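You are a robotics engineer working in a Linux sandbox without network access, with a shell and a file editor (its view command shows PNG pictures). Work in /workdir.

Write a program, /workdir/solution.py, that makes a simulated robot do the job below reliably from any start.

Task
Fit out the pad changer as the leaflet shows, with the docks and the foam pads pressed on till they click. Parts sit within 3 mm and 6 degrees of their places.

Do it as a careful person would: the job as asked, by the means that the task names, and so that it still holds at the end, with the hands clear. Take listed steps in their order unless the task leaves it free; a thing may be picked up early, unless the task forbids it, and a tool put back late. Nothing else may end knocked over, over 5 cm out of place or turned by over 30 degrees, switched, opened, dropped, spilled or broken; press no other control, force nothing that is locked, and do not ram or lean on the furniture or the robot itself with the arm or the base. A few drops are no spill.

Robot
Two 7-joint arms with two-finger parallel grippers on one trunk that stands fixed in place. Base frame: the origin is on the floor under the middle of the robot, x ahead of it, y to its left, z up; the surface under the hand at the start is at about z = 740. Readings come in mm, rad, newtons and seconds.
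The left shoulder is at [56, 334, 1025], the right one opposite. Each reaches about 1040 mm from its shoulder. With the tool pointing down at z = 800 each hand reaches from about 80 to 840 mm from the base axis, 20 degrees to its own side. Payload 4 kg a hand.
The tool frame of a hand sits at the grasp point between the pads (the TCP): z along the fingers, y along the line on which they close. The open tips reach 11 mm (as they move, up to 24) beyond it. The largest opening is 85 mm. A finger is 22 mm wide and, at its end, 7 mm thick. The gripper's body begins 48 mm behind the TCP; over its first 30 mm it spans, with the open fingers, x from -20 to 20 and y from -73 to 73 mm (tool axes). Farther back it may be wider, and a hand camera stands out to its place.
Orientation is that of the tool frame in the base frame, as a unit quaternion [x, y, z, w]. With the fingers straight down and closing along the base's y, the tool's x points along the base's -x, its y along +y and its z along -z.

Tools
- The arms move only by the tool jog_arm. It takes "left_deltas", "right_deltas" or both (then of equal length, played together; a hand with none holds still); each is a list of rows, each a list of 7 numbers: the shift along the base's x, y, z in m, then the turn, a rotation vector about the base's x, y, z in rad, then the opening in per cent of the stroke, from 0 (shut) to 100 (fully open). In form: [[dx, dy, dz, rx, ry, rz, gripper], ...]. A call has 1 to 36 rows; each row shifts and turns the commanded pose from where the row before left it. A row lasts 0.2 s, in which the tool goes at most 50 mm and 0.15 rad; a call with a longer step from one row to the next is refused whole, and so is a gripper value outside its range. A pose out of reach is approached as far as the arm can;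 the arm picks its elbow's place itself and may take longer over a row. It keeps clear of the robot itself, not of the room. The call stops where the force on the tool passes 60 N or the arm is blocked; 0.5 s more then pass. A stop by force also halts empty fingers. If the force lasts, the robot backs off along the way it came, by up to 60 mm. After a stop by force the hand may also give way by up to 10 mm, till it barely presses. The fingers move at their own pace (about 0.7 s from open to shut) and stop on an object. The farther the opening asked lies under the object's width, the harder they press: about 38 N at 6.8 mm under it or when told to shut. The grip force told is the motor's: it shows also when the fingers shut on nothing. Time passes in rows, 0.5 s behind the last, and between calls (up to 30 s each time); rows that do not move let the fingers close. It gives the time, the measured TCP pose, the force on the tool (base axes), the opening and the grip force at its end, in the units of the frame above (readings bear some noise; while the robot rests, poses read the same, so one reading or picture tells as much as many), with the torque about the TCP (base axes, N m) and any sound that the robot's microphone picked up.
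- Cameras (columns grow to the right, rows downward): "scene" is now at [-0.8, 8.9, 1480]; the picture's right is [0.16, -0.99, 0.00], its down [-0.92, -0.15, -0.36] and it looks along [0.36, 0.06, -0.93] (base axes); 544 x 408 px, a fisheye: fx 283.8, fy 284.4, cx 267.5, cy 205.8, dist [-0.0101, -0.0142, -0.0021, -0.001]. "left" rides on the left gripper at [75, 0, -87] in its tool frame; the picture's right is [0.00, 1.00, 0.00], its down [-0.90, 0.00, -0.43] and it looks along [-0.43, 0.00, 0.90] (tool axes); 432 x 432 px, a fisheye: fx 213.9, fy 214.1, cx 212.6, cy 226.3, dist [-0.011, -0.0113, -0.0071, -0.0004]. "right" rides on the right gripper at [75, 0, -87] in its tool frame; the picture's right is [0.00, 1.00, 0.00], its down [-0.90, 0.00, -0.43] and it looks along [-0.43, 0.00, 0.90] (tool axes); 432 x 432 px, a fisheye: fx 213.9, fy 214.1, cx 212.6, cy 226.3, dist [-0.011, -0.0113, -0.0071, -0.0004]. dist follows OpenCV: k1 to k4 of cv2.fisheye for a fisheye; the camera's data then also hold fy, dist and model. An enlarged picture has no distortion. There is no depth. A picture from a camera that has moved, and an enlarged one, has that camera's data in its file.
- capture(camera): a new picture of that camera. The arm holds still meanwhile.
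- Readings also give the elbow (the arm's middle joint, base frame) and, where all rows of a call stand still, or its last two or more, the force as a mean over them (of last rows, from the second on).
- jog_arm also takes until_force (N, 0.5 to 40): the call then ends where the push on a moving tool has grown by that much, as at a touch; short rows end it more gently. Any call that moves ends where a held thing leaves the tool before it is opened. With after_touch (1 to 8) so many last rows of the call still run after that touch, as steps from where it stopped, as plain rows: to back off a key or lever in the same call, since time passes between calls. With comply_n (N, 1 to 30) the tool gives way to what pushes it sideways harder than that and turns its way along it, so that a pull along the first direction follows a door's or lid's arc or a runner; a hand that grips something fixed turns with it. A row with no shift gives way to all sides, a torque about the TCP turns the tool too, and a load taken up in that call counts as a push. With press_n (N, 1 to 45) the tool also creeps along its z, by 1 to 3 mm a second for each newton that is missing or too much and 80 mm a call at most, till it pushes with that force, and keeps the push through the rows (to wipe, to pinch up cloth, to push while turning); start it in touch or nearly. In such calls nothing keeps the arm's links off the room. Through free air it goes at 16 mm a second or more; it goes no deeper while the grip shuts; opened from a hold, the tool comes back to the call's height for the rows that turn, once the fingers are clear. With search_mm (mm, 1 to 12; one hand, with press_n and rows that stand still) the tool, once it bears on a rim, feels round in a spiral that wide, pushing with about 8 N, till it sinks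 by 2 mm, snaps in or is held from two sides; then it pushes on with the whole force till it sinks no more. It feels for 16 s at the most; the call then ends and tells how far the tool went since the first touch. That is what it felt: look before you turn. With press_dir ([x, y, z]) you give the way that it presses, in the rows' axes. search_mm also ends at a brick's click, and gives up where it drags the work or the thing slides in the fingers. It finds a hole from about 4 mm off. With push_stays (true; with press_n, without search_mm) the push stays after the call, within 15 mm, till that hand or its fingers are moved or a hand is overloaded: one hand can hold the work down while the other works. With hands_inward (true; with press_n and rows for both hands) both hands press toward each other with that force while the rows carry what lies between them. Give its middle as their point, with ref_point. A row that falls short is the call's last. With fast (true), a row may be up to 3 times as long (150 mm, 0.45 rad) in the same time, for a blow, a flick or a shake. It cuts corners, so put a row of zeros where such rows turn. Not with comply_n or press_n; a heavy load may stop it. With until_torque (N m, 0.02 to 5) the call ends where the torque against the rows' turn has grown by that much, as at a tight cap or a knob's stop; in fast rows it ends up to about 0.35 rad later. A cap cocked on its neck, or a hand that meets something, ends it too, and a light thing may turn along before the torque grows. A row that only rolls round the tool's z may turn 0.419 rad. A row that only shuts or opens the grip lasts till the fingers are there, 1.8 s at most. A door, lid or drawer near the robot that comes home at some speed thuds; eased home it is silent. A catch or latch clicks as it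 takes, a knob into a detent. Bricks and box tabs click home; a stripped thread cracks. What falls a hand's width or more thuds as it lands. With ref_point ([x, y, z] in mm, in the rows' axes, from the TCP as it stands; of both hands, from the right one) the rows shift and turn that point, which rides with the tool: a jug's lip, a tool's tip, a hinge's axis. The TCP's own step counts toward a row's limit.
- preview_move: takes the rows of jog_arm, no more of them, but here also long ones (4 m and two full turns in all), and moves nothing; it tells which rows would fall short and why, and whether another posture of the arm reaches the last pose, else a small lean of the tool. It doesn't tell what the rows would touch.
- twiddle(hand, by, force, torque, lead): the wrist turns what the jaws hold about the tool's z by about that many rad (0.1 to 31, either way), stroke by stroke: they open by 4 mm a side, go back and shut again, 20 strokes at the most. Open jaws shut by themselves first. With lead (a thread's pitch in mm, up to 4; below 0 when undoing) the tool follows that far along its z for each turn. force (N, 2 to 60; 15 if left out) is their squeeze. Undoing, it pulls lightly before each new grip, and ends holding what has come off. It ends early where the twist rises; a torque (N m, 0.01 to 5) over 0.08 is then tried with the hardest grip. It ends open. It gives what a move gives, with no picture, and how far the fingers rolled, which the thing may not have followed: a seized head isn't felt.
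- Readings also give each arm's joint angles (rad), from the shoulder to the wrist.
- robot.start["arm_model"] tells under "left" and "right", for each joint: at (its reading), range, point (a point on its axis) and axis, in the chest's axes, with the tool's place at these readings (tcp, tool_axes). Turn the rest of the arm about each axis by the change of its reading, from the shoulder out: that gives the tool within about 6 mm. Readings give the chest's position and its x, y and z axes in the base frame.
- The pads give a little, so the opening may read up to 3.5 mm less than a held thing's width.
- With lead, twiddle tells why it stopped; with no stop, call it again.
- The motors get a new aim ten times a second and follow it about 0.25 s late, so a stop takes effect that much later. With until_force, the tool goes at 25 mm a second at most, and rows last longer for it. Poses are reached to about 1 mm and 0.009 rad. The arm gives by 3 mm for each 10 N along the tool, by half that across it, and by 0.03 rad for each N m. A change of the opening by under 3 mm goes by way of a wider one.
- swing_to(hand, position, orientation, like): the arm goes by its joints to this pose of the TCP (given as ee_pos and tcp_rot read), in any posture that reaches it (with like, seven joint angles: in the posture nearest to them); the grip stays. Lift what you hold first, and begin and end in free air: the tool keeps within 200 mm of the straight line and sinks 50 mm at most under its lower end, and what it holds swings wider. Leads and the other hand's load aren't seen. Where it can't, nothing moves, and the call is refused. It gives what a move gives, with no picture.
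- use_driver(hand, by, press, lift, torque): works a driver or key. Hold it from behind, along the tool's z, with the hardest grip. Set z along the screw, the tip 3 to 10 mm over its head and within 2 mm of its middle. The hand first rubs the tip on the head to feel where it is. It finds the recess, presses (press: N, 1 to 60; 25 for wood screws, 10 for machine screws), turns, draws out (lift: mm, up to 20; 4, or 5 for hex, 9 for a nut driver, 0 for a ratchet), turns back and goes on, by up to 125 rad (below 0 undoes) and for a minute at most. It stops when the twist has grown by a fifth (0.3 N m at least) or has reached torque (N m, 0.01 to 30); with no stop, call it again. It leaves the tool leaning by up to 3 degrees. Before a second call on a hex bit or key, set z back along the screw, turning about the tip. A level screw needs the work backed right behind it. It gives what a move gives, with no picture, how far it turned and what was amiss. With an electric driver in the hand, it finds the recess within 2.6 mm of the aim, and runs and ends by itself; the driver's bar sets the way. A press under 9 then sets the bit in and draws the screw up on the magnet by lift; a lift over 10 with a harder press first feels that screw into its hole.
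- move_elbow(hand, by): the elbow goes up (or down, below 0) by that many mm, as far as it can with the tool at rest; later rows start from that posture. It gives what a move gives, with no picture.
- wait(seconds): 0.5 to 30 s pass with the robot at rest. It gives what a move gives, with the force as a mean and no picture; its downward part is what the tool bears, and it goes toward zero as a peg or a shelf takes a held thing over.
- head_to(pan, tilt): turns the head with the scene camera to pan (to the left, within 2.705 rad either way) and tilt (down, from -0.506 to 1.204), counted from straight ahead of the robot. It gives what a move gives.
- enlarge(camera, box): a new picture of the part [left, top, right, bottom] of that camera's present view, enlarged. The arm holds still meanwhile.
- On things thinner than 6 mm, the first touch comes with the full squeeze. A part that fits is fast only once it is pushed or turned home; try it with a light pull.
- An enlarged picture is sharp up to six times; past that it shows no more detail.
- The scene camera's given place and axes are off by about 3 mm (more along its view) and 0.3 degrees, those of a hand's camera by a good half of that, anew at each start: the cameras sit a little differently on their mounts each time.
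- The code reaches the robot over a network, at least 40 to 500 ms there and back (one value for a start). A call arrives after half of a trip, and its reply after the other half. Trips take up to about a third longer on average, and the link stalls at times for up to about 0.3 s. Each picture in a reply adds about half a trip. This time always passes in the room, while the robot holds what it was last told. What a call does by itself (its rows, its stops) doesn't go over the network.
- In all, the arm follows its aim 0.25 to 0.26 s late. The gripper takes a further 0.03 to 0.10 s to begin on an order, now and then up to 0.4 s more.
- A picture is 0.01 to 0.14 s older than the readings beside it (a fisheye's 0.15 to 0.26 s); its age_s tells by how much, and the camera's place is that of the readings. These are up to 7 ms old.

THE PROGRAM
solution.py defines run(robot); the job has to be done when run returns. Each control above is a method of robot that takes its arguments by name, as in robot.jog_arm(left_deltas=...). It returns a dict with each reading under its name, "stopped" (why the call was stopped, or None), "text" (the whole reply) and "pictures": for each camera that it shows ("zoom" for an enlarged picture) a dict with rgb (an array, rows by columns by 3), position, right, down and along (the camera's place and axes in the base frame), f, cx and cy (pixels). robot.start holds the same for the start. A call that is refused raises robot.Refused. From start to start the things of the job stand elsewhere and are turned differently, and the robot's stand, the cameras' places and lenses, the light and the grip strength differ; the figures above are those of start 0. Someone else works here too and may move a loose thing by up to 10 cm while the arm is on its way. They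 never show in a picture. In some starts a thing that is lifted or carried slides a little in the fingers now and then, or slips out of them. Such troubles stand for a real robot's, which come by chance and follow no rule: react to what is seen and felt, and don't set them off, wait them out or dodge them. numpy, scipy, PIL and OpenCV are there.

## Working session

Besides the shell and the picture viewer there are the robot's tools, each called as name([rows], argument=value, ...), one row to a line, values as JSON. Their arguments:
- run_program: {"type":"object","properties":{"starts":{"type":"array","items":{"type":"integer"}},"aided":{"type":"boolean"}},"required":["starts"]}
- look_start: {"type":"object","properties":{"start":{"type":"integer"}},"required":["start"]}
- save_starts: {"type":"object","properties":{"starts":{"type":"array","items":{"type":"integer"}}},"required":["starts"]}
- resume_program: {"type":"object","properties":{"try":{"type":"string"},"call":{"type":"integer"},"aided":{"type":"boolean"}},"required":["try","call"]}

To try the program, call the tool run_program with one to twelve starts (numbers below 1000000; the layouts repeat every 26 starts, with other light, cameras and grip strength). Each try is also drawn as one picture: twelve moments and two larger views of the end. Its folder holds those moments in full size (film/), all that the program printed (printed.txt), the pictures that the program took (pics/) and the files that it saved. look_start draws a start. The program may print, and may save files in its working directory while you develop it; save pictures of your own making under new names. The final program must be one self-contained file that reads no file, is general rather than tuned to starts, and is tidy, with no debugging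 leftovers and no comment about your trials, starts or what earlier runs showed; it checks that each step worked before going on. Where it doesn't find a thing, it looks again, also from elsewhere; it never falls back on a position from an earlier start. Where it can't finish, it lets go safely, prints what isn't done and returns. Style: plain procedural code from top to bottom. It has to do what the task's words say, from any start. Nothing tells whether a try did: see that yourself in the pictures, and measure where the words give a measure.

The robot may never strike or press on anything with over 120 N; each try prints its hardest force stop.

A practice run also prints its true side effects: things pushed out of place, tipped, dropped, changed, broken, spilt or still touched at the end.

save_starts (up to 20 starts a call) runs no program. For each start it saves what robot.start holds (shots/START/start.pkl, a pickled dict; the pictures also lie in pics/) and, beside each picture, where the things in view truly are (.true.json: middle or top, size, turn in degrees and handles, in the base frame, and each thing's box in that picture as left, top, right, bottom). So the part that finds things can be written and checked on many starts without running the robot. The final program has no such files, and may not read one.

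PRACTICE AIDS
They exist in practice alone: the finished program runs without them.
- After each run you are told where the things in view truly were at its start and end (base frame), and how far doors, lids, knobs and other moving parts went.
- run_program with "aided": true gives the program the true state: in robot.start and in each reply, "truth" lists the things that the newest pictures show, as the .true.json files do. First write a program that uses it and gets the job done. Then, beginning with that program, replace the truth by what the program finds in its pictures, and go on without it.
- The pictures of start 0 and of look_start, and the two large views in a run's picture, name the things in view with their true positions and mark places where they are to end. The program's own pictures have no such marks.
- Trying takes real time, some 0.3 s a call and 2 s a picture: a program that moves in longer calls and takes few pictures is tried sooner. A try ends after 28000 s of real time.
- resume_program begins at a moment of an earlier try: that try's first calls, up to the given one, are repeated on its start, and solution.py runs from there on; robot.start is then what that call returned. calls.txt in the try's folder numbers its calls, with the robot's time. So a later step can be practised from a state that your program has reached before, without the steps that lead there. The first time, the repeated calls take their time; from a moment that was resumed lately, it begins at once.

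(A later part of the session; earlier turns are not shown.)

```bash
cd /workdir && ls -la . src data && cat src/a_model.py && cat src/b_vision.py
```

```text
.:
total 72
drwxr-xr-x  9 agent agent 4096 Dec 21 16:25 .
drwxr-xr-x 22 root  root  4096 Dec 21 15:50 ..
drwxr-xr-x  2 agent agent 4096 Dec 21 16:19 data
-rw-r--r--  1 agent agent 1101 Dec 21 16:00 dev.py
-rw-r--r--  1 agent agent 1675 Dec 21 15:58 lib0.py
-rw-r--r--  1 agent agent 1196 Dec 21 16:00 lib1.py
-rw-r--r--  1 agent agent 3177 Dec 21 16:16 lib2.py
-rw-r--r--  1 agent agent  624 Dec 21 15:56 mont.py
drwxr-xr-x  2 agent agent 4096 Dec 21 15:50 pics
drwxr-xr-x 20 agent agent 4096 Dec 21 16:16 runs
drwxr-xr-x 15 agent agent 4096 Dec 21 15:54 shots
-rw-r--r--  1 agent agent 5149 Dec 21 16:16 solution.py
drwxr-xr-x  2 agent agent 4096 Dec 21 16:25 src
drwxr-xr-x  3 agent agent 4096 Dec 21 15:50 start0
-rw-r--r--  1 agent agent 2084 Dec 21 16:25 t_cal.py
-rw-r--r--  1 agent agent  656 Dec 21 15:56 truth.py
drwxr-xr-x  2 agent agent 4096 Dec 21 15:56 v

data:
total 178280
drwxr-xr-x 2 agent agent     4096 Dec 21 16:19 .
drwxr-xr-x 9 agent agent     4096 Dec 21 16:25 ..
-rw-r--r-- 1 agent agent 22817956 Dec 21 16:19 1.pkl
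-rw-r--r-- 1 agent agent 22817956 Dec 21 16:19 10.pkl
-rw-r--r-- 1 agent agent 22817956 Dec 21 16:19 2.pkl
-rw-r--r-- 1 agent agent 22817956 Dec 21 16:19 3.pkl
-rw-r--r-- 1 agent agent 22817956 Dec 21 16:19 4.pkl
-rw-r--r-- 1 agent agent 22818089 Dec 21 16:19 6.pkl
-rw-r--r-- 1 agent agent 22818089 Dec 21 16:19 8.pkl
-rw-r--r-- 1 agent agent 22817956 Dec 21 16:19 9.pkl

src:
total 32
drwxr-xr-x 2 agent agent  4096 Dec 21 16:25 .
drwxr-xr-x 9 agent agent  4096 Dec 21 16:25 ..
-rw-r--r-- 1 agent agent  7583 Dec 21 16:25 a_model.py
-rw-r--r-- 1 agent agent 13147 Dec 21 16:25 b_vision.py
"""Fit out the pad changer: docks into the base, backing plates into the docks, pads on top.

Every part is a body of revolution, so its pose is a middle and an axis (pointing to its top).
Poses come from fitting the part's outline to the edges in enlarged pictures. Lengths are in mm.
"""
import cv2
import numpy as np
from scipy.spatial.transform import Rotation

cv2.setNumThreads(1)
UP = np.array([0.0, 0.0, 1.0])


# ---------------------------------------------------------------- the kit

def shape(outer, bore, rims, skin, grip):
    """Describe a part by (radius, height) pairs, with heights counted from its lower end.

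    outer, bore: the profile; rims: circles that show as edges, with a weight;
    skin: circles that have (1) or lack (0) the part's colour; grip: the band the fingers may hold.
    """
    outer, bore = np.array(outer, float), np.array(bore, float)
    height = outer[-1, 1]
    levels = np.arange(-1, round(height * 5) + 2) / 5
    solid = np.where((levels > 0.1) & (levels < height - 0.1), 1, 0)
    walls = [(a, b) for a, b in zip(outer, outer[1:]) if b[1] - a[1] > 2]

    def circles(rows, spacing):
        out = []
        for r, z, value in rows:
            n = max(12, round(2 * np.pi * r / spacing))
            t = (np.arange(n) + 0.5) * 2 * np.pi / n
            out.append(np.stack([r * np.cos(t), r * np.sin(t), z + 0 * t, -np.sin(t), np.cos(t), 0 * t,
                                 value + 0 * t, 2 * np.pi * r / n + 0 * t], 1))
        return np.vstack(out)

    slices = [(np.interp(z, outer[:, 1], outer[:, 0]), z, 0) for z in np.linspace(0, height, round(height / 4) + 1)]
    slices += [(r, z, 0) for r, z in outer] + [(outer[:, 0].max() / 2, grip[1], 0)]
    return dict(height=height, radius=outer[:, 0].max(), walls=walls, grip=np.array(grip) - height / 2,
                outside=np.interp(levels, outer[:, 1], outer[:, 0]) * solid,
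                inside=np.interp(levels, bore[:, 1], bore[:, 0]),
                rims=circles(rims, 1.8), skin=circles(skin, 4), hull=circles(slices, 5)[:, :3])


def dock(height):
    return shape(outer=[(9.3, 0), (10.2, 0.9), (10.2, 11.9), (14, 12), (14, height)],
                 bore=[(6.5, 0), (6.5, height - 1.5), (8, height)],
                 rims=[(10.2, 0.5, 1), (6.5, 0, 1), (14, 12, 1), (14, height, 1), (6.5, height - 1.5, 0.7), (8, height, 0.3)],
                 skin=[(8.4, 0, 1), (10.2, 6, 1), (12.3, 11.9, 1), (14, 16, 1), (14, height - 4, 1), (11, height, 1)],
                 grip=(12, height))


def plate(r):
    return shape(outer=[(5, 0), (6, 1), (6, 19.9), (11, 20), (r, 24), (r, 33), (r - 1.7, 34), (4, 34.1), (4, 39), (2.5, 42)],
                 bore=[(-1, 0), (-1, 42)],
                 rims=[(5.5, 0.5, 1), (r, 24, 1), (r - 0.2, 33, 0.6), (r - 1.7, 34, 1), (5, 34, 1), (3.2, 41, 0.6)],
                 skin=[(6, 8, 0), (r / 2 + 5.5, 22, 1), (r, 26, 1), (r, 30, 1), (r / 2 + 2, 34.1, 0), (4, 37, 1)],
                 grip=(24, 33))


def pad(r):
    return shape(outer=[(r - 0.5, 0), (r - 0.5, 1.9), (r, 2), (r, 20)], bore=[(5, 0), (5, 20)],
                 rims=[(r - 0.5, 0, 0.5), (5, 0, 1), (r, 2, 1), (r, 20, 1), (5, 20, 1)],
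                 skin=[(r / 2 + 3, 0, 0), (r, 7, 1), (r, 15, 1), (r / 2 + 3, 20, 1)],
                 grip=(2, 20))


SHAPES = {"short dock": dock(30), "tall dock": dock(52), "large plate": plate(25), "small plate": plate(18),
          "blue pad": pad(27), "green pad": pad(27), "red pad": pad(20), "purple pad": pad(20)}
# Hue (degrees), its tolerance and the least saturation of the coloured parts.
HUES = {"large plate": (47, 16, 0.45), "small plate": (47, 16, 0.45), "blue pad": (212, 18, 0.5),
        "green pad": (140, 30, 0.3), "red pad": (2, 18, 0.45), "purple pad": (277, 24, 0.3)}

# The kit board, in a frame at the middle of the base's top face: x away from the label, y to the left.
BOARD_X, BOARD_Y, BOARD_Z, TABLE_Z = (-85, 175), 390, -18, -28
BASE_X, BASE_Y = 40, 135
HOLES = np.array([[8, 99, 0], [8, 33, 0], [8, -33, 0], [8, -99, 0]], float)
HOLE_RADIUS = 10.6
# Holders on the board: x, y, radius, height.
HOLDERS = [(115, 135, 11.5, 22), (115, 49, 11.5, 22), (115, -40, 11.5, 22), (115, -114, 11.5, 22),
           (114, 335, 15.5, 10), (114, 271, 15.5, 10), (-17, 329, 15.5, 10), (-17, 200, 15.5, 10),
           (117, -248, 3.5, 8), (117, -333, 3.5, 8), (-9, -209, 3.5, 8), (-7, -309, 3.5, 8)]


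def unit(v):
    return v / (np.linalg.norm(v, axis=-1, keepdims=True) + 1e-12)


def turned(rotvec):
    return Rotation.from_rotvec(rotvec).as_matrix()


def angle(a, b):
    return np.degrees(np.arccos(np.clip(a @ b, -1, 1)))


def frame_about(axis, toward):
    """Columns x, y, z with z along the axis and x as near to `toward` as it can be."""
    x = unit(toward - (toward @ axis) * axis + [1e-7, 2e-7, 3e-7])
    x = unit(x - (x @ axis) * axis)
    return np.stack([x, np.cross(axis, x), axis], 1)


def surface(kind, middle, axis):
    """Points all over a part."""
    form = SHAPES[kind]
    return middle + (form["hull"] - UP * form["height"] / 2) @ frame_about(axis, np.ones(3)).T


def outline(kind, middle, axis, eye, layer="rims"):
    """The points of a part's edges (or skin) seen from an eye: places, directions, values, lengths."""
    form = SHAPES[kind]
    foot = middle - axis * form["height"] / 2
    frame = frame_about(axis, eye - foot)
    local_eye = (eye - foot) @ frame
    rows = [form[layer]]
    for (r0, z0), (r1, z1) in form["walls"] if layer == "rims" else []:
        cos = (r0 + (r1 - r0) * (local_eye[2] - z0) / (z1 - z0)) / (local_eye[0] + 1e-6)
        if abs(cos) < 0.97:
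            length = np.hypot(r1 - r0, z1 - z0)
            n = round(length / 1.8)
            share = (np.arange(n)[:, None] + 0.5) / n
            for sin in (np.sqrt(1 - cos ** 2), -np.sqrt(1 - cos ** 2)):
                run = np.array([(r1 - r0) * cos, (r1 - r0) * sin, z1 - z0])
                rows.append(np.hstack([[r0 * cos, r0 * sin, z0] + share * run,
                                       np.tile([*run / length, 1, length / n], (n, 1))]))
    rows = np.vstack(rows)
    ahead = np.array([0.8, 1.6, 2.8, 4.5, 7, 10, 13, 16, 20, 24, 28, 33, 38, 44])
    probes = rows[:, None, :3] + ahead[:, None] * unit(local_eye - rows[:, :3])[:, None]
    level = np.clip(np.round(probes[..., 2] * 5).astype(int) + 1, 0, len(form["outside"]) - 1)
    radius = np.hypot(probes[..., 0], probes[..., 1])
    rows = rows[~((radius < form["outside"][level] - 0.1) & (radius > form["inside"][level] + 0.1)).any(1)]
    return foot + rows[:, :3] @ frame.T, rows[:, 3:6] @ frame.T, rows[:, 6], rows[:, 7]


def board_outline():
    """The edges of the base and the board that show from above: places and directions."""
    rows = []

    def box(x0, x1, y, z, spacing):
        corners = np.array([[x0, -y, z], [x1, -y, z], [x1, y, z], [x0, y, z], [x0, -y, z]], float)
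        for a, b in zip(corners, corners[1:]):
            n = round(np.linalg.norm(b - a) / spacing)
            rows.extend([*(a + (b - a) * (i + 0.5) / n), *unit(b - a)] for i in range(n))

    def circle(x, y, z, r):
        rows.extend([x + r * np.cos(t), y + r * np.sin(t), z, -np.sin(t), np.cos(t), 0]
                    for t in np.arange(24) * np.pi / 12)

    box(-BASE_X, BASE_X, BASE_Y, 0, 5)
    box(-37, -22.5, 133, 0, 5)
    box(*BOARD_X, BOARD_Y, BOARD_Z, 10)
    for x, y, z in HOLES:
        circle(x, y, z, HOLE_RADIUS)
    for x, y, r, height in HOLDERS[:8]:
        circle(x, y, BOARD_Z + height, r)
        circle(x, y, BOARD_Z + height, r - 4.5)
    return np.array(rows)[:, :3], np.array(rows)[:, 3:]


# ---------------------------------------------------------------- pictures

def make_view(picture, fix):
    """Prepare an enlarged picture; fix is the camera's own error (shift and turn, in its axes)."""
    tone = cv2.GaussianBlur(16 * np.sqrt(picture["rgb"].astype(np.float32) + 6), (0, 0), 0.8)
    view = dict(rgb=picture["rgb"], tone=tone, f=picture["f"], centre=np.array([picture["cx"], picture["cy"]]),
                told_eye=np.array(picture["position"], float), fingers=None,
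                told_axes=np.stack([picture[k] for k in ("right", "down", "along")], 1),
                dx=cv2.Scharr(tone, -1, 1, 0) / 32, dy=cv2.Scharr(tone, -1, 0, 1) / 32)
    return correct(view, fix)


def correct(view, fix):
    view["eye"] = view["told_eye"] + view["told_axes"] @ fix[:3]
    view["axes"] = view["told_axes"] @ turned(fix[3:])
    return view


def project(view, points):
    q = (points - view["eye"]) @ view["axes"]
    return q[..., :2] / np.maximum(q[..., 2:], 1) * view["f"] + view["centre"]


def sample(image, pixels):
    pixels = pixels.astype(np.float32)
    return cv2.remap(image, pixels[..., 0], pixels[..., 1], cv2.INTER_LINEAR, borderMode=cv2.BORDER_REPLICATE)


def in_sight(view, points):
    """Which points lie inside the picture and are not hidden by the hand's own fingers."""
    pixels = project(view, points)
    seen = ((pixels > 2) & (pixels < np.array(view["rgb"].shape[1::-1]) - 3)).all(-1)
    if view["fingers"]:
        tcp, rotation, boxes = view["fingers"]
        start = (view["eye"] - tcp) @ rotation
        ray = (points - view["eye"]) @ rotation + 1e-9
        cuts = (boxes[:, :, None] - start) / ray
        enter, leave = cuts.min(1).max(-1), cuts.max(1).min(-1)
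        seen &= ~((enter < leave) & (enter < 1) & (leave > 0)).any(0)
    return seen


def colour_match(rgb, kind):
    """How well each pixel has the part's colour, from 0 to 1."""
    hue, saturation, value = np.moveaxis(cv2.cvtColor(rgb.astype(np.float32), cv2.COLOR_RGB2HSV), -1, 0)
    if kind == "short dock":
        return np.clip((85 - value) / 30, 0, 1) * np.clip((26 - saturation * value) / 10, 0, 1)
    if kind == "tall dock":
        return np.clip((value - 60) / 40, 0, 1) * np.clip((0.36 - saturation) / 0.1, 0, 1)
    middle, spread, least = HUES[kind]
    off = abs((hue - middle + 180) % 360 - 180)
    return np.clip((spread - off) / 5, 0, 1) * np.clip((saturation - least) / 0.1, 0, 1) * np.clip(value / 15 - 1, 0, 1)


def match_edges(view, points, directions, sigma):
    """Seek an edge across each point, about sigma away at most.

    Gives the direction of the search, the distance to the edge, how well it fits, and the share of
    the point's length that the picture shows.
    """
    rays = points - view["eye"]
    across = np.cross(directions, unit(rays))
    shown = np.linalg.norm(across, axis=1) * in_sight(view, points)
    across = unit(across)
    pixels = project(view, points)
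    tangent = unit(project(view, points + 0.1 * directions) - pixels)
    normal = tangent[:, ::-1] * [-1, 1]
    scale = ((project(view, points + across) - pixels) * normal).sum(1) + 1e-9
    width = max(sigma * np.median(abs(scale)), 1.0)
    steps = np.arange(-int(2 * width) - 4, int(2 * width) + 5)
    grid = pixels[:, None] + steps[:, None] * normal[:, None]
    dx, dy = sample(view["dx"], grid), sample(view["dy"], grid)
    nx, ny = normal.astype(np.float32).T[:, :, None, None]
    strength = np.sqrt(((dx * nx + dy * ny) ** 2).sum(-1))
    slant = np.sqrt(((dy * nx - dx * ny) ** 2).sum(-1))
    nearby = cv2.dilate(strength, np.ones((1, 7), np.uint8))
    fit = strength ** 2 / (strength ** 2 + 4 + 6 * slant ** 2) * np.minimum(1, 2 * strength / (nearby + 1e-6))
    before, here, after = strength[:, :-2], strength[:, 1:-1], strength[:, 2:]
    peak = (here >= before) & (here > after)
    offset = steps[1:-1] + np.where(peak, (after - before) / (4 * here - 2 * before - 2 * after + 1e-6), 0)
    fit = fit[:, 1:-1] * peak * np.exp(-0.5 * (offset / width) ** 2)
    best = np.arange(len(points)), fit.argmax(1)
    return across, offset[best] / scale, fit[best], shown


def pixel_weight(view, place):
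    """The weight of one edge point: the inverse square of its expected error."""
    return 1 / (0.3 ** 2 + (np.linalg.norm(place - view["eye"]) / view["f"]) ** 2)


def score_part(kind, middle, axis, view):
    """How well a pose explains a picture, from 0 to 1."""
    points, directions, weights, lengths = outline(kind, middle, axis, view["eye"])
    _, _, fit, shown = match_edges(view, points, directions, 0.5)
    weights = weights * lengths
    edges = (fit * shown * weights).sum() / max((shown * weights).sum(), 0.55 * weights.sum())
    points, _, coloured, _ = outline(kind, middle, axis, view["eye"], "skin")
    seen = in_sight(view, points)
    if not (seen & (coloured == 1)).any():
        return 0.0
    match = colour_match(sample(view["rgb"], project(view, points)[None]), kind)[0]
    wrong = abs(match - coloured)
    return edges * min(1.0, 1.15 - wrong[seen].mean()) * min(1.0, 1.5 - 1.5 * wrong[seen & (coloured == 1)].mean())


def fit_part(kind, middle, axis, views, prior=None, sigmas=(2.5, 1.8, 1.2, 0.8, 0.5, 0.4)):
    """Move a pose onto the edges in the views. prior(middle, axis) gives extra (row, value) equations."""
    for sigma in sigmas:
        matrix, vector = np.diag([0.02] * 3 + [30.0] * 3), np.zeros(6)
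        for view in views:
            points, directions, weights, _ = outline(kind, middle, axis, view["eye"])
            across, miss, fit, shown = match_edges(view, points, directions, sigma)
            slope = np.hstack([across, np.cross(points - middle, across)])
            weights = weights * fit * shown * pixel_weight(view, middle) * 0.2
            matrix += slope.T * weights @ slope
            vector += slope.T @ (weights * miss)
        for row, value in prior(middle, axis) if prior else []:
            matrix += np.outer(row, row)
            vector += row * value
        step = np.linalg.solve(matrix, vector)
        middle, axis = middle + step[:3], turned(step[3:]) @ axis
    return dict(kind=kind, middle=middle, axis=axis, score=np.mean([score_part(kind, middle, axis, v) for v in views]))


def flatten(view, place, frame, half, step):
    """Redraw a picture on a plane through a place; gives its colours and the run of its edges."""
    u, v = (np.arange(-round(h / step), round(h / step) + 1) * step for h in half)
    grid = place + u[:, None, None] * frame[:, 0] + v[None, :, None] * frame[:, 1]
    pixels = project(view, grid)
    blur = 0.35 * step * view["f"] / np.linalg.norm(place - view["eye"])
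    tone = sample(cv2.GaussianBlur(view["tone"], (0, 0), blur), pixels)
    du, dv = cv2.Scharr(tone, -1, 0, 1) / 32, cv2.Scharr(tone, -1, 1, 0) / 32
    energy = (du ** 2 + dv ** 2).sum(-1)
    runs = np.stack([(dv ** 2 - du ** 2).sum(-1), -2 * (du * dv).sum(-1)], -1)
    runs /= (0.7 * energy + 0.3 * cv2.dilate(energy, np.ones((3, 3))) + 12)[..., None]
    runs *= ((pixels > 0) & (pixels < view["rgb"].shape[1::-1])).all(-1)[..., None]
    return grid, sample(view["rgb"], pixels), cv2.GaussianBlur(runs, (0, 0), 0.7)


def on_plane(view, place, frame, points):
    """Where points appear on that plane."""
    eye, rays = (view["eye"] - place) @ frame, (points - view["eye"]) @ frame
    return eye[:2] - rays[:, :2] * eye[2] / rays[:, 2:]


def stamp(template, spots, values, step):
    """Add values to a template whose middle is the plane's origin."""
    cells = np.round(spots / step).astype(int) + np.array(template.shape[:2]) // 2
    inside = ((cells >= 0) & (cells < template.shape[:2])).all(1)
    np.add.at(template, tuple(cells[inside].T), values[inside])


def stamp_edges(template, view, place, frame, points, directions, weights, step):
    spots = on_plane(view, place, frame, points)
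    run = on_plane(view, place, frame, points + directions) - spots
    weights = weights * np.linalg.norm(run, axis=1)
    double = 2 * np.arctan2(run[:, 1], run[:, 0])
    values = np.stack([np.cos(double), np.sin(double)], 1) * weights[:, None] / (weights.sum() + 1e-9)
    stamp(template[..., :2], spots, values, step)


def sphere(count):
    """Directions spread evenly all round, with straight up and down among them."""
    z = np.linspace(1, -1, count)
    t = np.arange(count) * np.pi * (3 - np.sqrt(5))
    return np.stack([np.sqrt(1 - z ** 2) * np.cos(t), np.sqrt(1 - z ** 2) * np.sin(t), z], 1)


def guesses(kind, view, place, half, axes, normal=None, spots=1, each=4):
    """Slide the part's outline over a picture, for each axis; gives the best poses at the best spots."""
    step = 1.3
    frame = frame_about(unit(view["eye"] - place) if normal is None else normal, np.array([1.0, 0, 0]))
    slant = abs(unit(view["eye"] - place) @ frame[:, 2])
    rim = round(np.hypot(SHAPES[kind]["radius"], SHAPES[kind]["height"] / 2) / slant / step) + 2
    grid, rgb, runs = flatten(view, place, frame, np.array(half) + rim * step, step)
    colour = colour_match(rgb, kind).astype(np.float32)
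    area = cv2.blur(colour, (rim, rim))[rim:-rim, rim:-rim] > 0.12
    if not area.any():
        return []
    (u0, u1), (v0, v1) = ((k.min(), k.max() + 1) for k in np.nonzero(area))
    field = np.dstack([runs, colour - 0.5])[u0:u1 + 2 * rim, v0:v1 + 2 * rim]
    grid = grid[u0 + rim:u1 + rim, v0 + rim:v1 + rim]
    maps = []
    for axis in axes:
        template = np.zeros((2 * rim + 1, 2 * rim + 1, 3), np.float32)
        points, directions, weights, lengths = outline(kind, place, axis, view["eye"])
        stamp_edges(template, view, place, frame, points, directions, weights * lengths * in_sight(view, points), step)
        points, _, coloured, _ = outline(kind, place, axis, view["eye"], "skin")
        stamp(template[..., 2], on_plane(view, place, frame, points), (coloured - 0.5) * 0.8 / max(len(points), 1), step)
        maps.append(cv2.matchTemplate(field, template, cv2.TM_CCORR))
    maps = np.array(maps)
    best, found = maps.max(0), []
    for _ in range(spots):
        u, v = np.unravel_index(best.argmax(), best.shape)
        if found and best[u, v] < 0.35:
            break
        near = slice(max(u - 8, 0), u + 9), slice(max(v - 8, 0), v + 9)
        local = maps[:, near[0], near[1]].reshape(len(axes), -1)
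        peaks, poses = local.max(1), []
        for _ in range(each):
            k = peaks.argmax()
            poses.append((grid[near].reshape(-1, 3)[local[k].argmax()], axes[k]))
            peaks[axes @ axes[k] > 0.93] = -1
        found.append(poses)
        best[max(u - 14, 0):u + 15, max(v - 14, 0):v + 15] = -1
    return found


def best_fit(kind, poses, view, prior=None):
    rough = [fit_part(kind, middle, axis, [view], prior, (3, 2.2, 1.5, 1.0, 0.7)) for middle, axis in poses]
    best = max(rough, key=lambda part: part["score"])
    return fit_part(kind, best["middle"], best["axis"], [view], prior, (1.0, 0.7, 0.5, 0.4))


def spot_board(view, place):
    """The board's rough pose (origin, heading) from a wide picture."""
    step, frame = 3.0, np.eye(3)
    grid, _, runs = flatten(view, place, frame, (520, 860), step)
    points, directions = board_outline()
    best = -1, None, None
    for heading in np.radians(np.arange(-30, 30.1, 1)):
        template = np.zeros((181, 301, 2), np.float32)
        turn = turned(UP * heading)
        stamp_edges(template, view, place, frame, place + points @ turn.T, directions @ turn.T, np.ones(len(points)), step)
        _, score, _, (v, u) = cv2.minMaxLoc(cv2.matchTemplate(runs, template, cv2.TM_CCORR))
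        if score > best[0]:
            best = score, grid[u + 90, v + 150], heading
    return best[1:]


def fit_board(origin, heading, views, fix, board_slack, camera_slack, sigmas):
    """Fit the board's pose and one camera's error to its views, each within its slack.

    Gives origin, heading, the camera's error and the share of the edges that were found.
    """
    model, runs = board_outline()
    slack = np.concatenate([board_slack, camera_slack])
    values = np.concatenate([origin, [heading], fix])
    expected = np.concatenate([origin, [heading], np.zeros(6)])
    for sigma in sigmas:
        matrix, vector = np.diag(1 / slack ** 2), (expected - values) / slack ** 2
        turn, hits, total = turned(UP * values[3]), 0, 1e-9
        points = values[:3] + model @ turn.T
        for view in views:
            correct(view, values[4:])
            across, miss, fit, shown = match_edges(view, points, runs @ turn.T, sigma)
            slope = np.hstack([across, np.cross(points - values[:3], across)[:, 2:], -across @ view["told_axes"],
                               -np.cross(points - view["eye"], across) @ view["told_axes"]])
            weights = fit * shown * pixel_weight(view, values[:3]) * 0.3
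            matrix += slope.T * weights @ slope
            vector += slope.T @ (weights * miss)
            hits, total = hits + (fit * shown).sum(), total + shown.sum()
        values = values + np.linalg.solve(matrix, vector)
    for view in views:
        correct(view, values[4:])
    return values[:3], values[3], values[4:], hits / total
```

```bash
cd /workdir && cat t_cal.py lib2.py dev.py mont.py truth.py && cat solution.py
```

```text
import pickle,sys,time
exec(open('src/a_model.py').read()+open('src/b_vision.py').read())
np.set_printoptions(precision=2,suppress=True,linewidth=200)
STARTS=(1,2,3,4,6,8,9,10)
def cal(D,known=False):
    B=np.array([t for t in D['truth'] if 'base' in t['name']][0]['centre'])+[0,0,9]
    out={}
    for h in('left','right','scene'):
        views=[make_view(p,np.zeros(6)) for p in (D['base'][h] if h!='scene' else D['head'])]
        k=known or h=='scene'
        o,hd,fix,sc=fit_board(B+(0 if k else np.array([2,-2,0])),0,views,np.zeros(6),np.array([1e-3,1e-3,1e-3,1e-5] if k else [10,10,3,.03]),np.array([2,2,3,.004,.004,.004] if h!='scene' else [3,3,6,.006,.006,.006]),(5,4,3,2,1.5,1,.7,.5,.4,.4))
        out[h]=(o-B,hd,fix,sc,views)
    return B,out
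if __name__=="__main__":
    acc={}
    for s in STARTS:
        D=pickle.load(open(f'data/{s}.pkl','rb'))
        B,out=cal(D)
        for h,(e,hd,fix,sc,views) in out.items(): print(s,h,e,'%.3f'%np.degrees(hd),fix[:3],np.degrees(fix[3:]),'%.2f'%sc)
        B,out=cal(D,True)
        P,T=board_outline()
        for h in ('left','right'):
            for v in out[h][4]:
                a,m,f,sh=match_edges(v,P+B,T,1.0)
                acc.setdefault('a',[]).append(a);acc.setdefault('m',[]).append(m);acc.setdefault('w',[]).append(f*sh)
    a,m,w=(np.array(acc[k]) for k in 'amw')
    # per feature offsets
    groups=[];i=0
    for name,(dx,dy,sp) in dict(base=(80,270,5),label=(14.5,266,5),board=(260,780,10)).items():
        for k,L in enumerate((dx,dy,dx,dy)):
            n=round(L/sp);groups.append((name+str(k),slice(i,i+n),'line'));i+=n
    for k in range(20): groups.append(('circ%d'%k,slice(i,i+24),'circ'));i+=24
    for name,sl,ty in groups:
        A=a[:,sl].reshape(-1,3);M=m[:,sl].ravel();W=w[:,sl].ravel()
        if ty=='circ':
            rad=np.tile(np.cross(T[sl],UP),(len(a),1)); A=np.hstack([A,(A*rad).sum(1,keepdims=True)])
        x=np.linalg.solve(A.T*W@A+np.eye(A.shape[1])*.5,A.T@(W*M))
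        print(name,P[sl].mean(0),x,'n=%.0f'%W.sum(),'rms %.2f'%np.sqrt((W*(M-A@x)**2).sum()/(W.sum()+1e-9)))
import numpy as np, pickle, time, cv2
from scipy.spatial.transform import Rotation as Rot
import builtins
_log=open('log.txt','w')
def print(*a): builtins.print(*a,file=_log,flush=True)
S={}; LOG=[]; CMD={}; G={"left":100,"right":100}; MOUNT={}
SIDE={"left":1,"right":-1}
DOWN=np.diag([-1.,1,-1])
def upd(r):
    S.update({k:v for k,v in r.items() if k!="pictures"}); return r
def pose(h): return np.array(S[h+"_ee_pos"],float), Rot.from_quat(S[h+"_tcp_rot"]).as_matrix()
def att(yaw,lean): return Rot.from_rotvec([lean[1],-lean[0],0]).as_matrix()@Rot.from_euler("z",yaw).as_matrix()@DOWN
def init(robot):
    upd(robot.start)
    for h in G:
        p,R=pose(h); CMD[h]=(p,0.,np.zeros(2))
        c=robot.start["pictures"][h]
        MOUNT[h]=(R.T@(c["position"]-p),R.T@np.stack([c["right"],c["down"],c["along"]],1))
def rows(h,p,yaw,lean,n=None):
    p0,y0,l0=CMD[h]; p=np.array(p,float); lean=np.array(lean,float)
    if n: w=np.ones(n)
    else:
        n=int(max(1,np.ceil(np.linalg.norm(p-p0)/48),np.ceil((abs(yaw-y0)+np.linalg.norm(lean-l0))/0.145)))
        w=np.array([1.]*(n-1)+[.65,.3,.05,0])
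    w/=w.sum()
    out=[];R0=att(y0,l0)
    for k,c in zip(w,np.cumsum(w)):
        R=att(y0+(yaw-y0)*c,l0+(lean-l0)*c)
        out.append([*((p-p0)*k/1000),*Rot.from_matrix(R@R0.T).as_rotvec(),G[h]]);R0=R
    CMD[h]=(p,yaw,lean)
    return out
def say(tag,r,h):
    extra=[l for l in r["text"].split("\n") if not l.startswith(("left_","right_","chest","head pan","time:")) and "joints allow" not in l]
    print(tag,"pos",S[h+"_ee_pos"],"F",S[h+"_wrist_force"],"gap",S[h+"_finger_gap"],"t",S["time"],r["stopped"],extra)
def go(robot,h,p,yaw=None,lean=None,g=None,n=None,**kw):
    if g is not None: G[h]=g
    if yaw is None: yaw=CMD[h][1]
    if lean is None: lean=CMD[h][2]
    rr=rows(h,p,yaw,lean,n)
    for i in range(0,len(rr),36): r=upd(robot.jog_arm(**{h+"_deltas":rr[i:i+36]},**kw))
    LOG.append((h,CMD[h],S[h+"_ee_pos"],S[h+"_tcp_rot"],S[h+"_joint angles"],S[h+"_elbow"]))
    say("go %s %s %.2f %s"%(h,np.round(p,1),yaw,np.round(lean,2)),r,h)
    return r
def zoom(robot,h,P,size,scene=None):
    if h=="scene": c=scene; pos=c["position"]; A=np.stack([c["right"],c["down"],c["along"]],1); lim=45
    else:
        c=robot.start["pictures"][h]; p,R=pose(h); pos=p+R@MOUNT[h][0]; A=R@MOUNT[h][1]; lim=36
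    d=np.array(P)-pos;x,y,z=d@A
    rr=np.hypot(x,y);th=np.arctan2(rr,z);k=c["dist"]
    td=th*(1+k[0]*th**2+k[1]*th**4+k[2]*th**6+k[3]*th**8)
    u,v=c["cx"]+c["f"]*td*x/rr,c["cy"]+c["fy"]*td*y/rr
    s=max(lim,c["f"]*size/2/np.linalg.norm(d))
    old=pose(h)[0] if h!="scene" else None
    r=upd(robot.enlarge(camera=h,box=[max(0,int(u-s)),max(0,int(v-s)),min(c['rgb'].shape[1],int(u+s)),min(c['rgb'].shape[0],int(v+s))]))
    if h!="scene": print("drift",np.round(pose(h)[0]-old,1))
    return r["pictures"]["zoom"]
def view(h,P,back,dyaw,extra=0):
    sh=np.array([56,334*SIDE[h],1025.]); P=np.array(P,float)
    e=(P-sh)[:2]; e/=np.linalg.norm(e)
    for l in np.arange(extra,0.9,0.05):
        z=np.array([*(e*np.sin(l)),-np.cos(l)])
        if np.linalg.norm(P-z*(back+310)-sh)<690: break
    return P-z*back, np.arctan2(e[1],e[0])+SIDE[h]*dyaw, e*l
import json, cv2, numpy as np
def load(f):
    f=f[:-4] if f.endswith(".png") else f
    p=json.load(open(f+".json"))
    p={k:(np.array(v) if isinstance(v,list) else v) for k,v in p.items()}
    p["rgb"]=cv2.imread(f+".png")[...,::-1].copy()
    return p
def hit(p,u,v,z):
    x,y=(u-p["cx"])/p["f"],(v-p["cy"])/p.get("fy",p["f"])
    if "dist" in p:
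        x,y=cv2.fisheye.undistortPoints(np.array([[[x,y]]],float),np.eye(3),p["dist"])[0,0]
    d=x*p["right"]+y*p["down"]+p["along"]
    return p["position"]+d*(z-p["position"][2])/d[2]
def proj(p,P):
    d=np.asarray(P,float)-p["position"];x,y,z=d@p["right"],d@p["down"],d@p["along"]
    if "dist" in p:
        r=np.hypot(x,y)+1e-9;t=np.arctan2(r,z);k=p["dist"];s=t*(1+k[0]*t**2+k[1]*t**4+k[2]*t**6+k[3]*t**8)/r
    else: s=1/z
    return np.stack([p["cx"]+p["f"]*x*s,p["cy"]+p.get("fy",p["f"])*y*s],-1)
def ortho(p,x0,x1,y0,y1,z,res=1.0):
    X,Y=np.meshgrid(np.arange(x1,x0,-res),np.arange(y1,y0,-res),indexing="ij")
    uv=proj(p,np.stack([X,Y,X*0+z],-1)).astype(np.float32)
    return cv2.remap(p["rgb"],uv[...,0],uv[...,1],cv2.INTER_LINEAR)
import sys, cv2, numpy as np
def mont(files, out, cols=2, scale=1.0):
    ims=[cv2.imread(f) if isinstance(f,str) else f for f in files]
    ims=[cv2.resize(i,None,fx=scale,fy=scale,interpolation=cv2.INTER_CUBIC if scale>1 else cv2.INTER_AREA) for i in ims]
    h=max(i.shape[0] for i in ims); w=max(i.shape[1] for i in ims)
    rows=(len(ims)+cols-1)//cols
    M=np.zeros((rows*h,cols*w,3),np.uint8)
    for k,i in enumerate(ims):
        M[k//cols*h:k//cols*h+i.shape[0],k%cols*w:k%cols*w+i.shape[1]]=i
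    cv2.imwrite(out,M)
if __name__=="__main__":
    mont(sys.argv[4:],sys.argv[1],int(sys.argv[2]),float(sys.argv[3]))
import json,glob
def truth(s):
    out={}
    for c in ("scene","left","right"):
        for t in json.load(open(f"shots/{s}/pics/000_{c}.true.json"))["things"]:
            out[(t["name"],tuple(t["centre"]))]=t
    return list(out.values())
if __name__=="__main__":
    import sys,pickle
    for s in map(int,sys.argv[1:]):
        st=pickle.load(open(f"shots/{s}/start.pkl","rb"))
        print("start",s, st["left_ee_pos"],st["right_ee_pos"],st["chest position"],st["head pan, tilt"])
        for t in sorted(truth(s),key=lambda t:t["name"]):
            print("   %-24s"%t["name"],t["centre"],t["size"],"yaw",t["yaw"],"tilt",t["tilt"],t["foot_top_z"])
import numpy as np, pickle, time, cv2
from scipy.spatial.transform import Rotation as Rot
import builtins
_log=open('log.txt','w')
def print(*a): builtins.print(*a,file=_log,flush=True)
S={}; LOG=[]; CMD={}; G={"left":100,"right":100}; MOUNT={}
SIDE={"left":1,"right":-1}
DOWN=np.diag([-1.,1,-1])
def upd(r):
    S.update({k:v for k,v in r.items() if k!="pictures"}); return r
def pose(h): return np.array(S[h+"_ee_pos"],float), Rot.from_quat(S[h+"_tcp_rot"]).as_matrix()
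def att(yaw,lean): return Rot.from_rotvec([lean[1],-lean[0],0]).as_matrix()@Rot.from_euler("z",yaw).as_matrix()@DOWN
def init(robot):
    upd(robot.start)
    for h in G:
        p,R=pose(h); CMD[h]=(p,0.,np.zeros(2))
        c=robot.start["pictures"][h]
        MOUNT[h]=(R.T@(c["position"]-p),R.T@np.stack([c["right"],c["down"],c["along"]],1))
def rows(h,p,yaw,lean,n=None):
    p0,y0,l0=CMD[h]; p=np.array(p,float); lean=np.array(lean,float)
    if n: w=np.ones(n)
    else:
        n=int(max(1,np.ceil(np.linalg.norm(p-p0)/48),np.ceil((abs(yaw-y0)+np.linalg.norm(lean-l0))/0.145)))
        w=np.array([1.]*(n-1)+[.65,.3,.05,0])
    w/=w.sum()
    out=[];R0=att(y0,l0)
    for k,c in zip(w,np.cumsum(w)):
        R=att(y0+(yaw-y0)*c,l0+(lean-l0)*c)
        out.append([*((p-p0)*k/1000),*Rot.from_matrix(R@R0.T).as_rotvec(),G[h]]);R0=R
    CMD[h]=(p,yaw,lean)
    return out
def say(tag,r,h):
    extra=[l for l in r["text"].split("\n") if not l.startswith(("left_","right_","chest","head pan","time:")) and "joints allow" not in l]
    print(tag,"pos",S[h+"_ee_pos"],"F",S[h+"_wrist_force"],"gap",S[h+"_finger_gap"],"t",S["time"],r["stopped"],extra)
def go(robot,h,p,yaw=None,lean=None,g=None,n=None,**kw):
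    if g is not None: G[h]=g
    if yaw is None: yaw=CMD[h][1]
    if lean is None: lean=CMD[h][2]
    rr=rows(h,p,yaw,lean,n)
    for i in range(0,len(rr),36): r=upd(robot.jog_arm(**{h+"_deltas":rr[i:i+36]},**kw))
    LOG.append((h,CMD[h],S[h+"_ee_pos"],S[h+"_tcp_rot"],S[h+"_joint angles"],S[h+"_elbow"]))
    say("go %s %s %.2f %s"%(h,np.round(p,1),yaw,np.round(lean,2)),r,h)
    return r
def zoom(robot,h,P,size,scene=None):
    if h=="scene": c=scene; pos=c["position"]; A=np.stack([c["right"],c["down"],c["along"]],1); lim=45
    else:
        c=robot.start["pictures"][h]; p,R=pose(h); pos=p+R@MOUNT[h][0]; A=R@MOUNT[h][1]; lim=36
    d=np.array(P)-pos;x,y,z=d@A
    rr=np.hypot(x,y);th=np.arctan2(rr,z);k=c["dist"]
    td=th*(1+k[0]*th**2+k[1]*th**4+k[2]*th**6+k[3]*th**8)
    u,v=c["cx"]+c["f"]*td*x/rr,c["cy"]+c["fy"]*td*y/rr
    s=max(lim,c["f"]*size/2/np.linalg.norm(d))
    old=pose(h)[0] if h!="scene" else None
    r=upd(robot.enlarge(camera=h,box=[max(0,int(u-s)),max(0,int(v-s)),min(c['rgb'].shape[1],int(u+s)),min(c['rgb'].shape[0],int(v+s))]))
    if h!="scene": print("drift",np.round(pose(h)[0]-old,1))
    return r["pictures"]["zoom"]
def view(h,P,back,dyaw,extra=0):
    sh=np.array([56,334*SIDE[h],1025.]); P=np.array(P,float)
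    e=(P-sh)[:2]; e/=np.linalg.norm(e)
    for l in np.arange(extra,0.9,0.05):
        z=np.array([*(e*np.sin(l)),-np.cos(l)])
        if np.linalg.norm(P-z*(back+310)-sh)<690: break
    return P-z*back, np.arctan2(e[1],e[0])+SIDE[h]*dyaw, e*l
def run(robot):
    init(robot); t0=time.time()
    D={"truth":robot.start["truth"],"head":[],"base":{},"parts":[],"mount":MOUNT}
    B=np.array([t for t in D["truth"] if "base" in t["name"]][0]["centre"])
    def park(h):
        p=CMD[h][0]
        go(robot,h,[p[0]*0.5+200,p[1]*0.7,max(p[2],1100)])
        go(robot,h,[270,SIDE[h]*340,1150],SIDE[h]*1.5,[0,0])
    for h in G:
        go(robot,h,[*CMD[h][0][:2],1120])
        R=att(SIDE[h]*1.5,[0,0])
        r=upd(robot.swing_to(hand=h,position=[270,SIDE[h]*340,1150],orientation=list(Rot.from_matrix(R).as_quat()),like=[-0.2,-0.25,-0.2,1.75,-0.05,1.65,1.6]))
        say("swing %s"%S[h+"_joint angles"],r,h); CMD[h]=(np.array([270,SIDE[h]*340,1150.]),SIDE[h]*1.5,np.zeros(2))
    upd(robot.head_to(pan=0.0,tilt=0.85))
    sc=robot.capture(camera="scene")["pictures"]["scene"]; D["scene"]=sc
    for dy in (-360,-120,120,360):
        D["head"].append(zoom(robot,"scene",[B[0]+30,B[1]+dy,750],370,sc))
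    D["leaflet"]=zoom(robot,"scene",[B[0]+280,B[1],860],470,sc)
    D["right"]=zoom(robot,"scene",[B[0]-80,B[1]-620,850],650,sc)
    for h in G:
        D["base"][h]=[]
        go(robot,h,[450,SIDE[h]*200,1050])
        for dyaw,extra in ((0.5,0),(2.0,0.0),(3.5,0.3)):
            p,yaw,lean=view(h,B+[0,0,9],150,dyaw,extra)
            go(robot,h,p,yaw,lean)
            D["base"][h].append(zoom(robot,h,B+[0,0,9],290))
        for t in sorted(D["truth"],key=lambda t:SIDE[h]*t["centre"][1]):
            if "changer" in t["name"] or (t["centre"][1]>0)!=(h=="left"): continue
            P=np.array(t["centre"]); pics=[]
            for back,dyaw in ((130,0.6),(105,1.9))[::1 if len(D["parts"])%2 else -1]:
                go(robot,h,*view(h,P,back,dyaw))
                pics.append(zoom(robot,h,P+np.random.uniform(-8,8,3),130))
            D["parts"].append((t,h,pics))
        park(h)
    D["log"]=LOG; D["arm"]=robot.start["arm_model"]
    pickle.dump(D,open("data.pkl","wb"))
    print("real",time.time()-t0)
```

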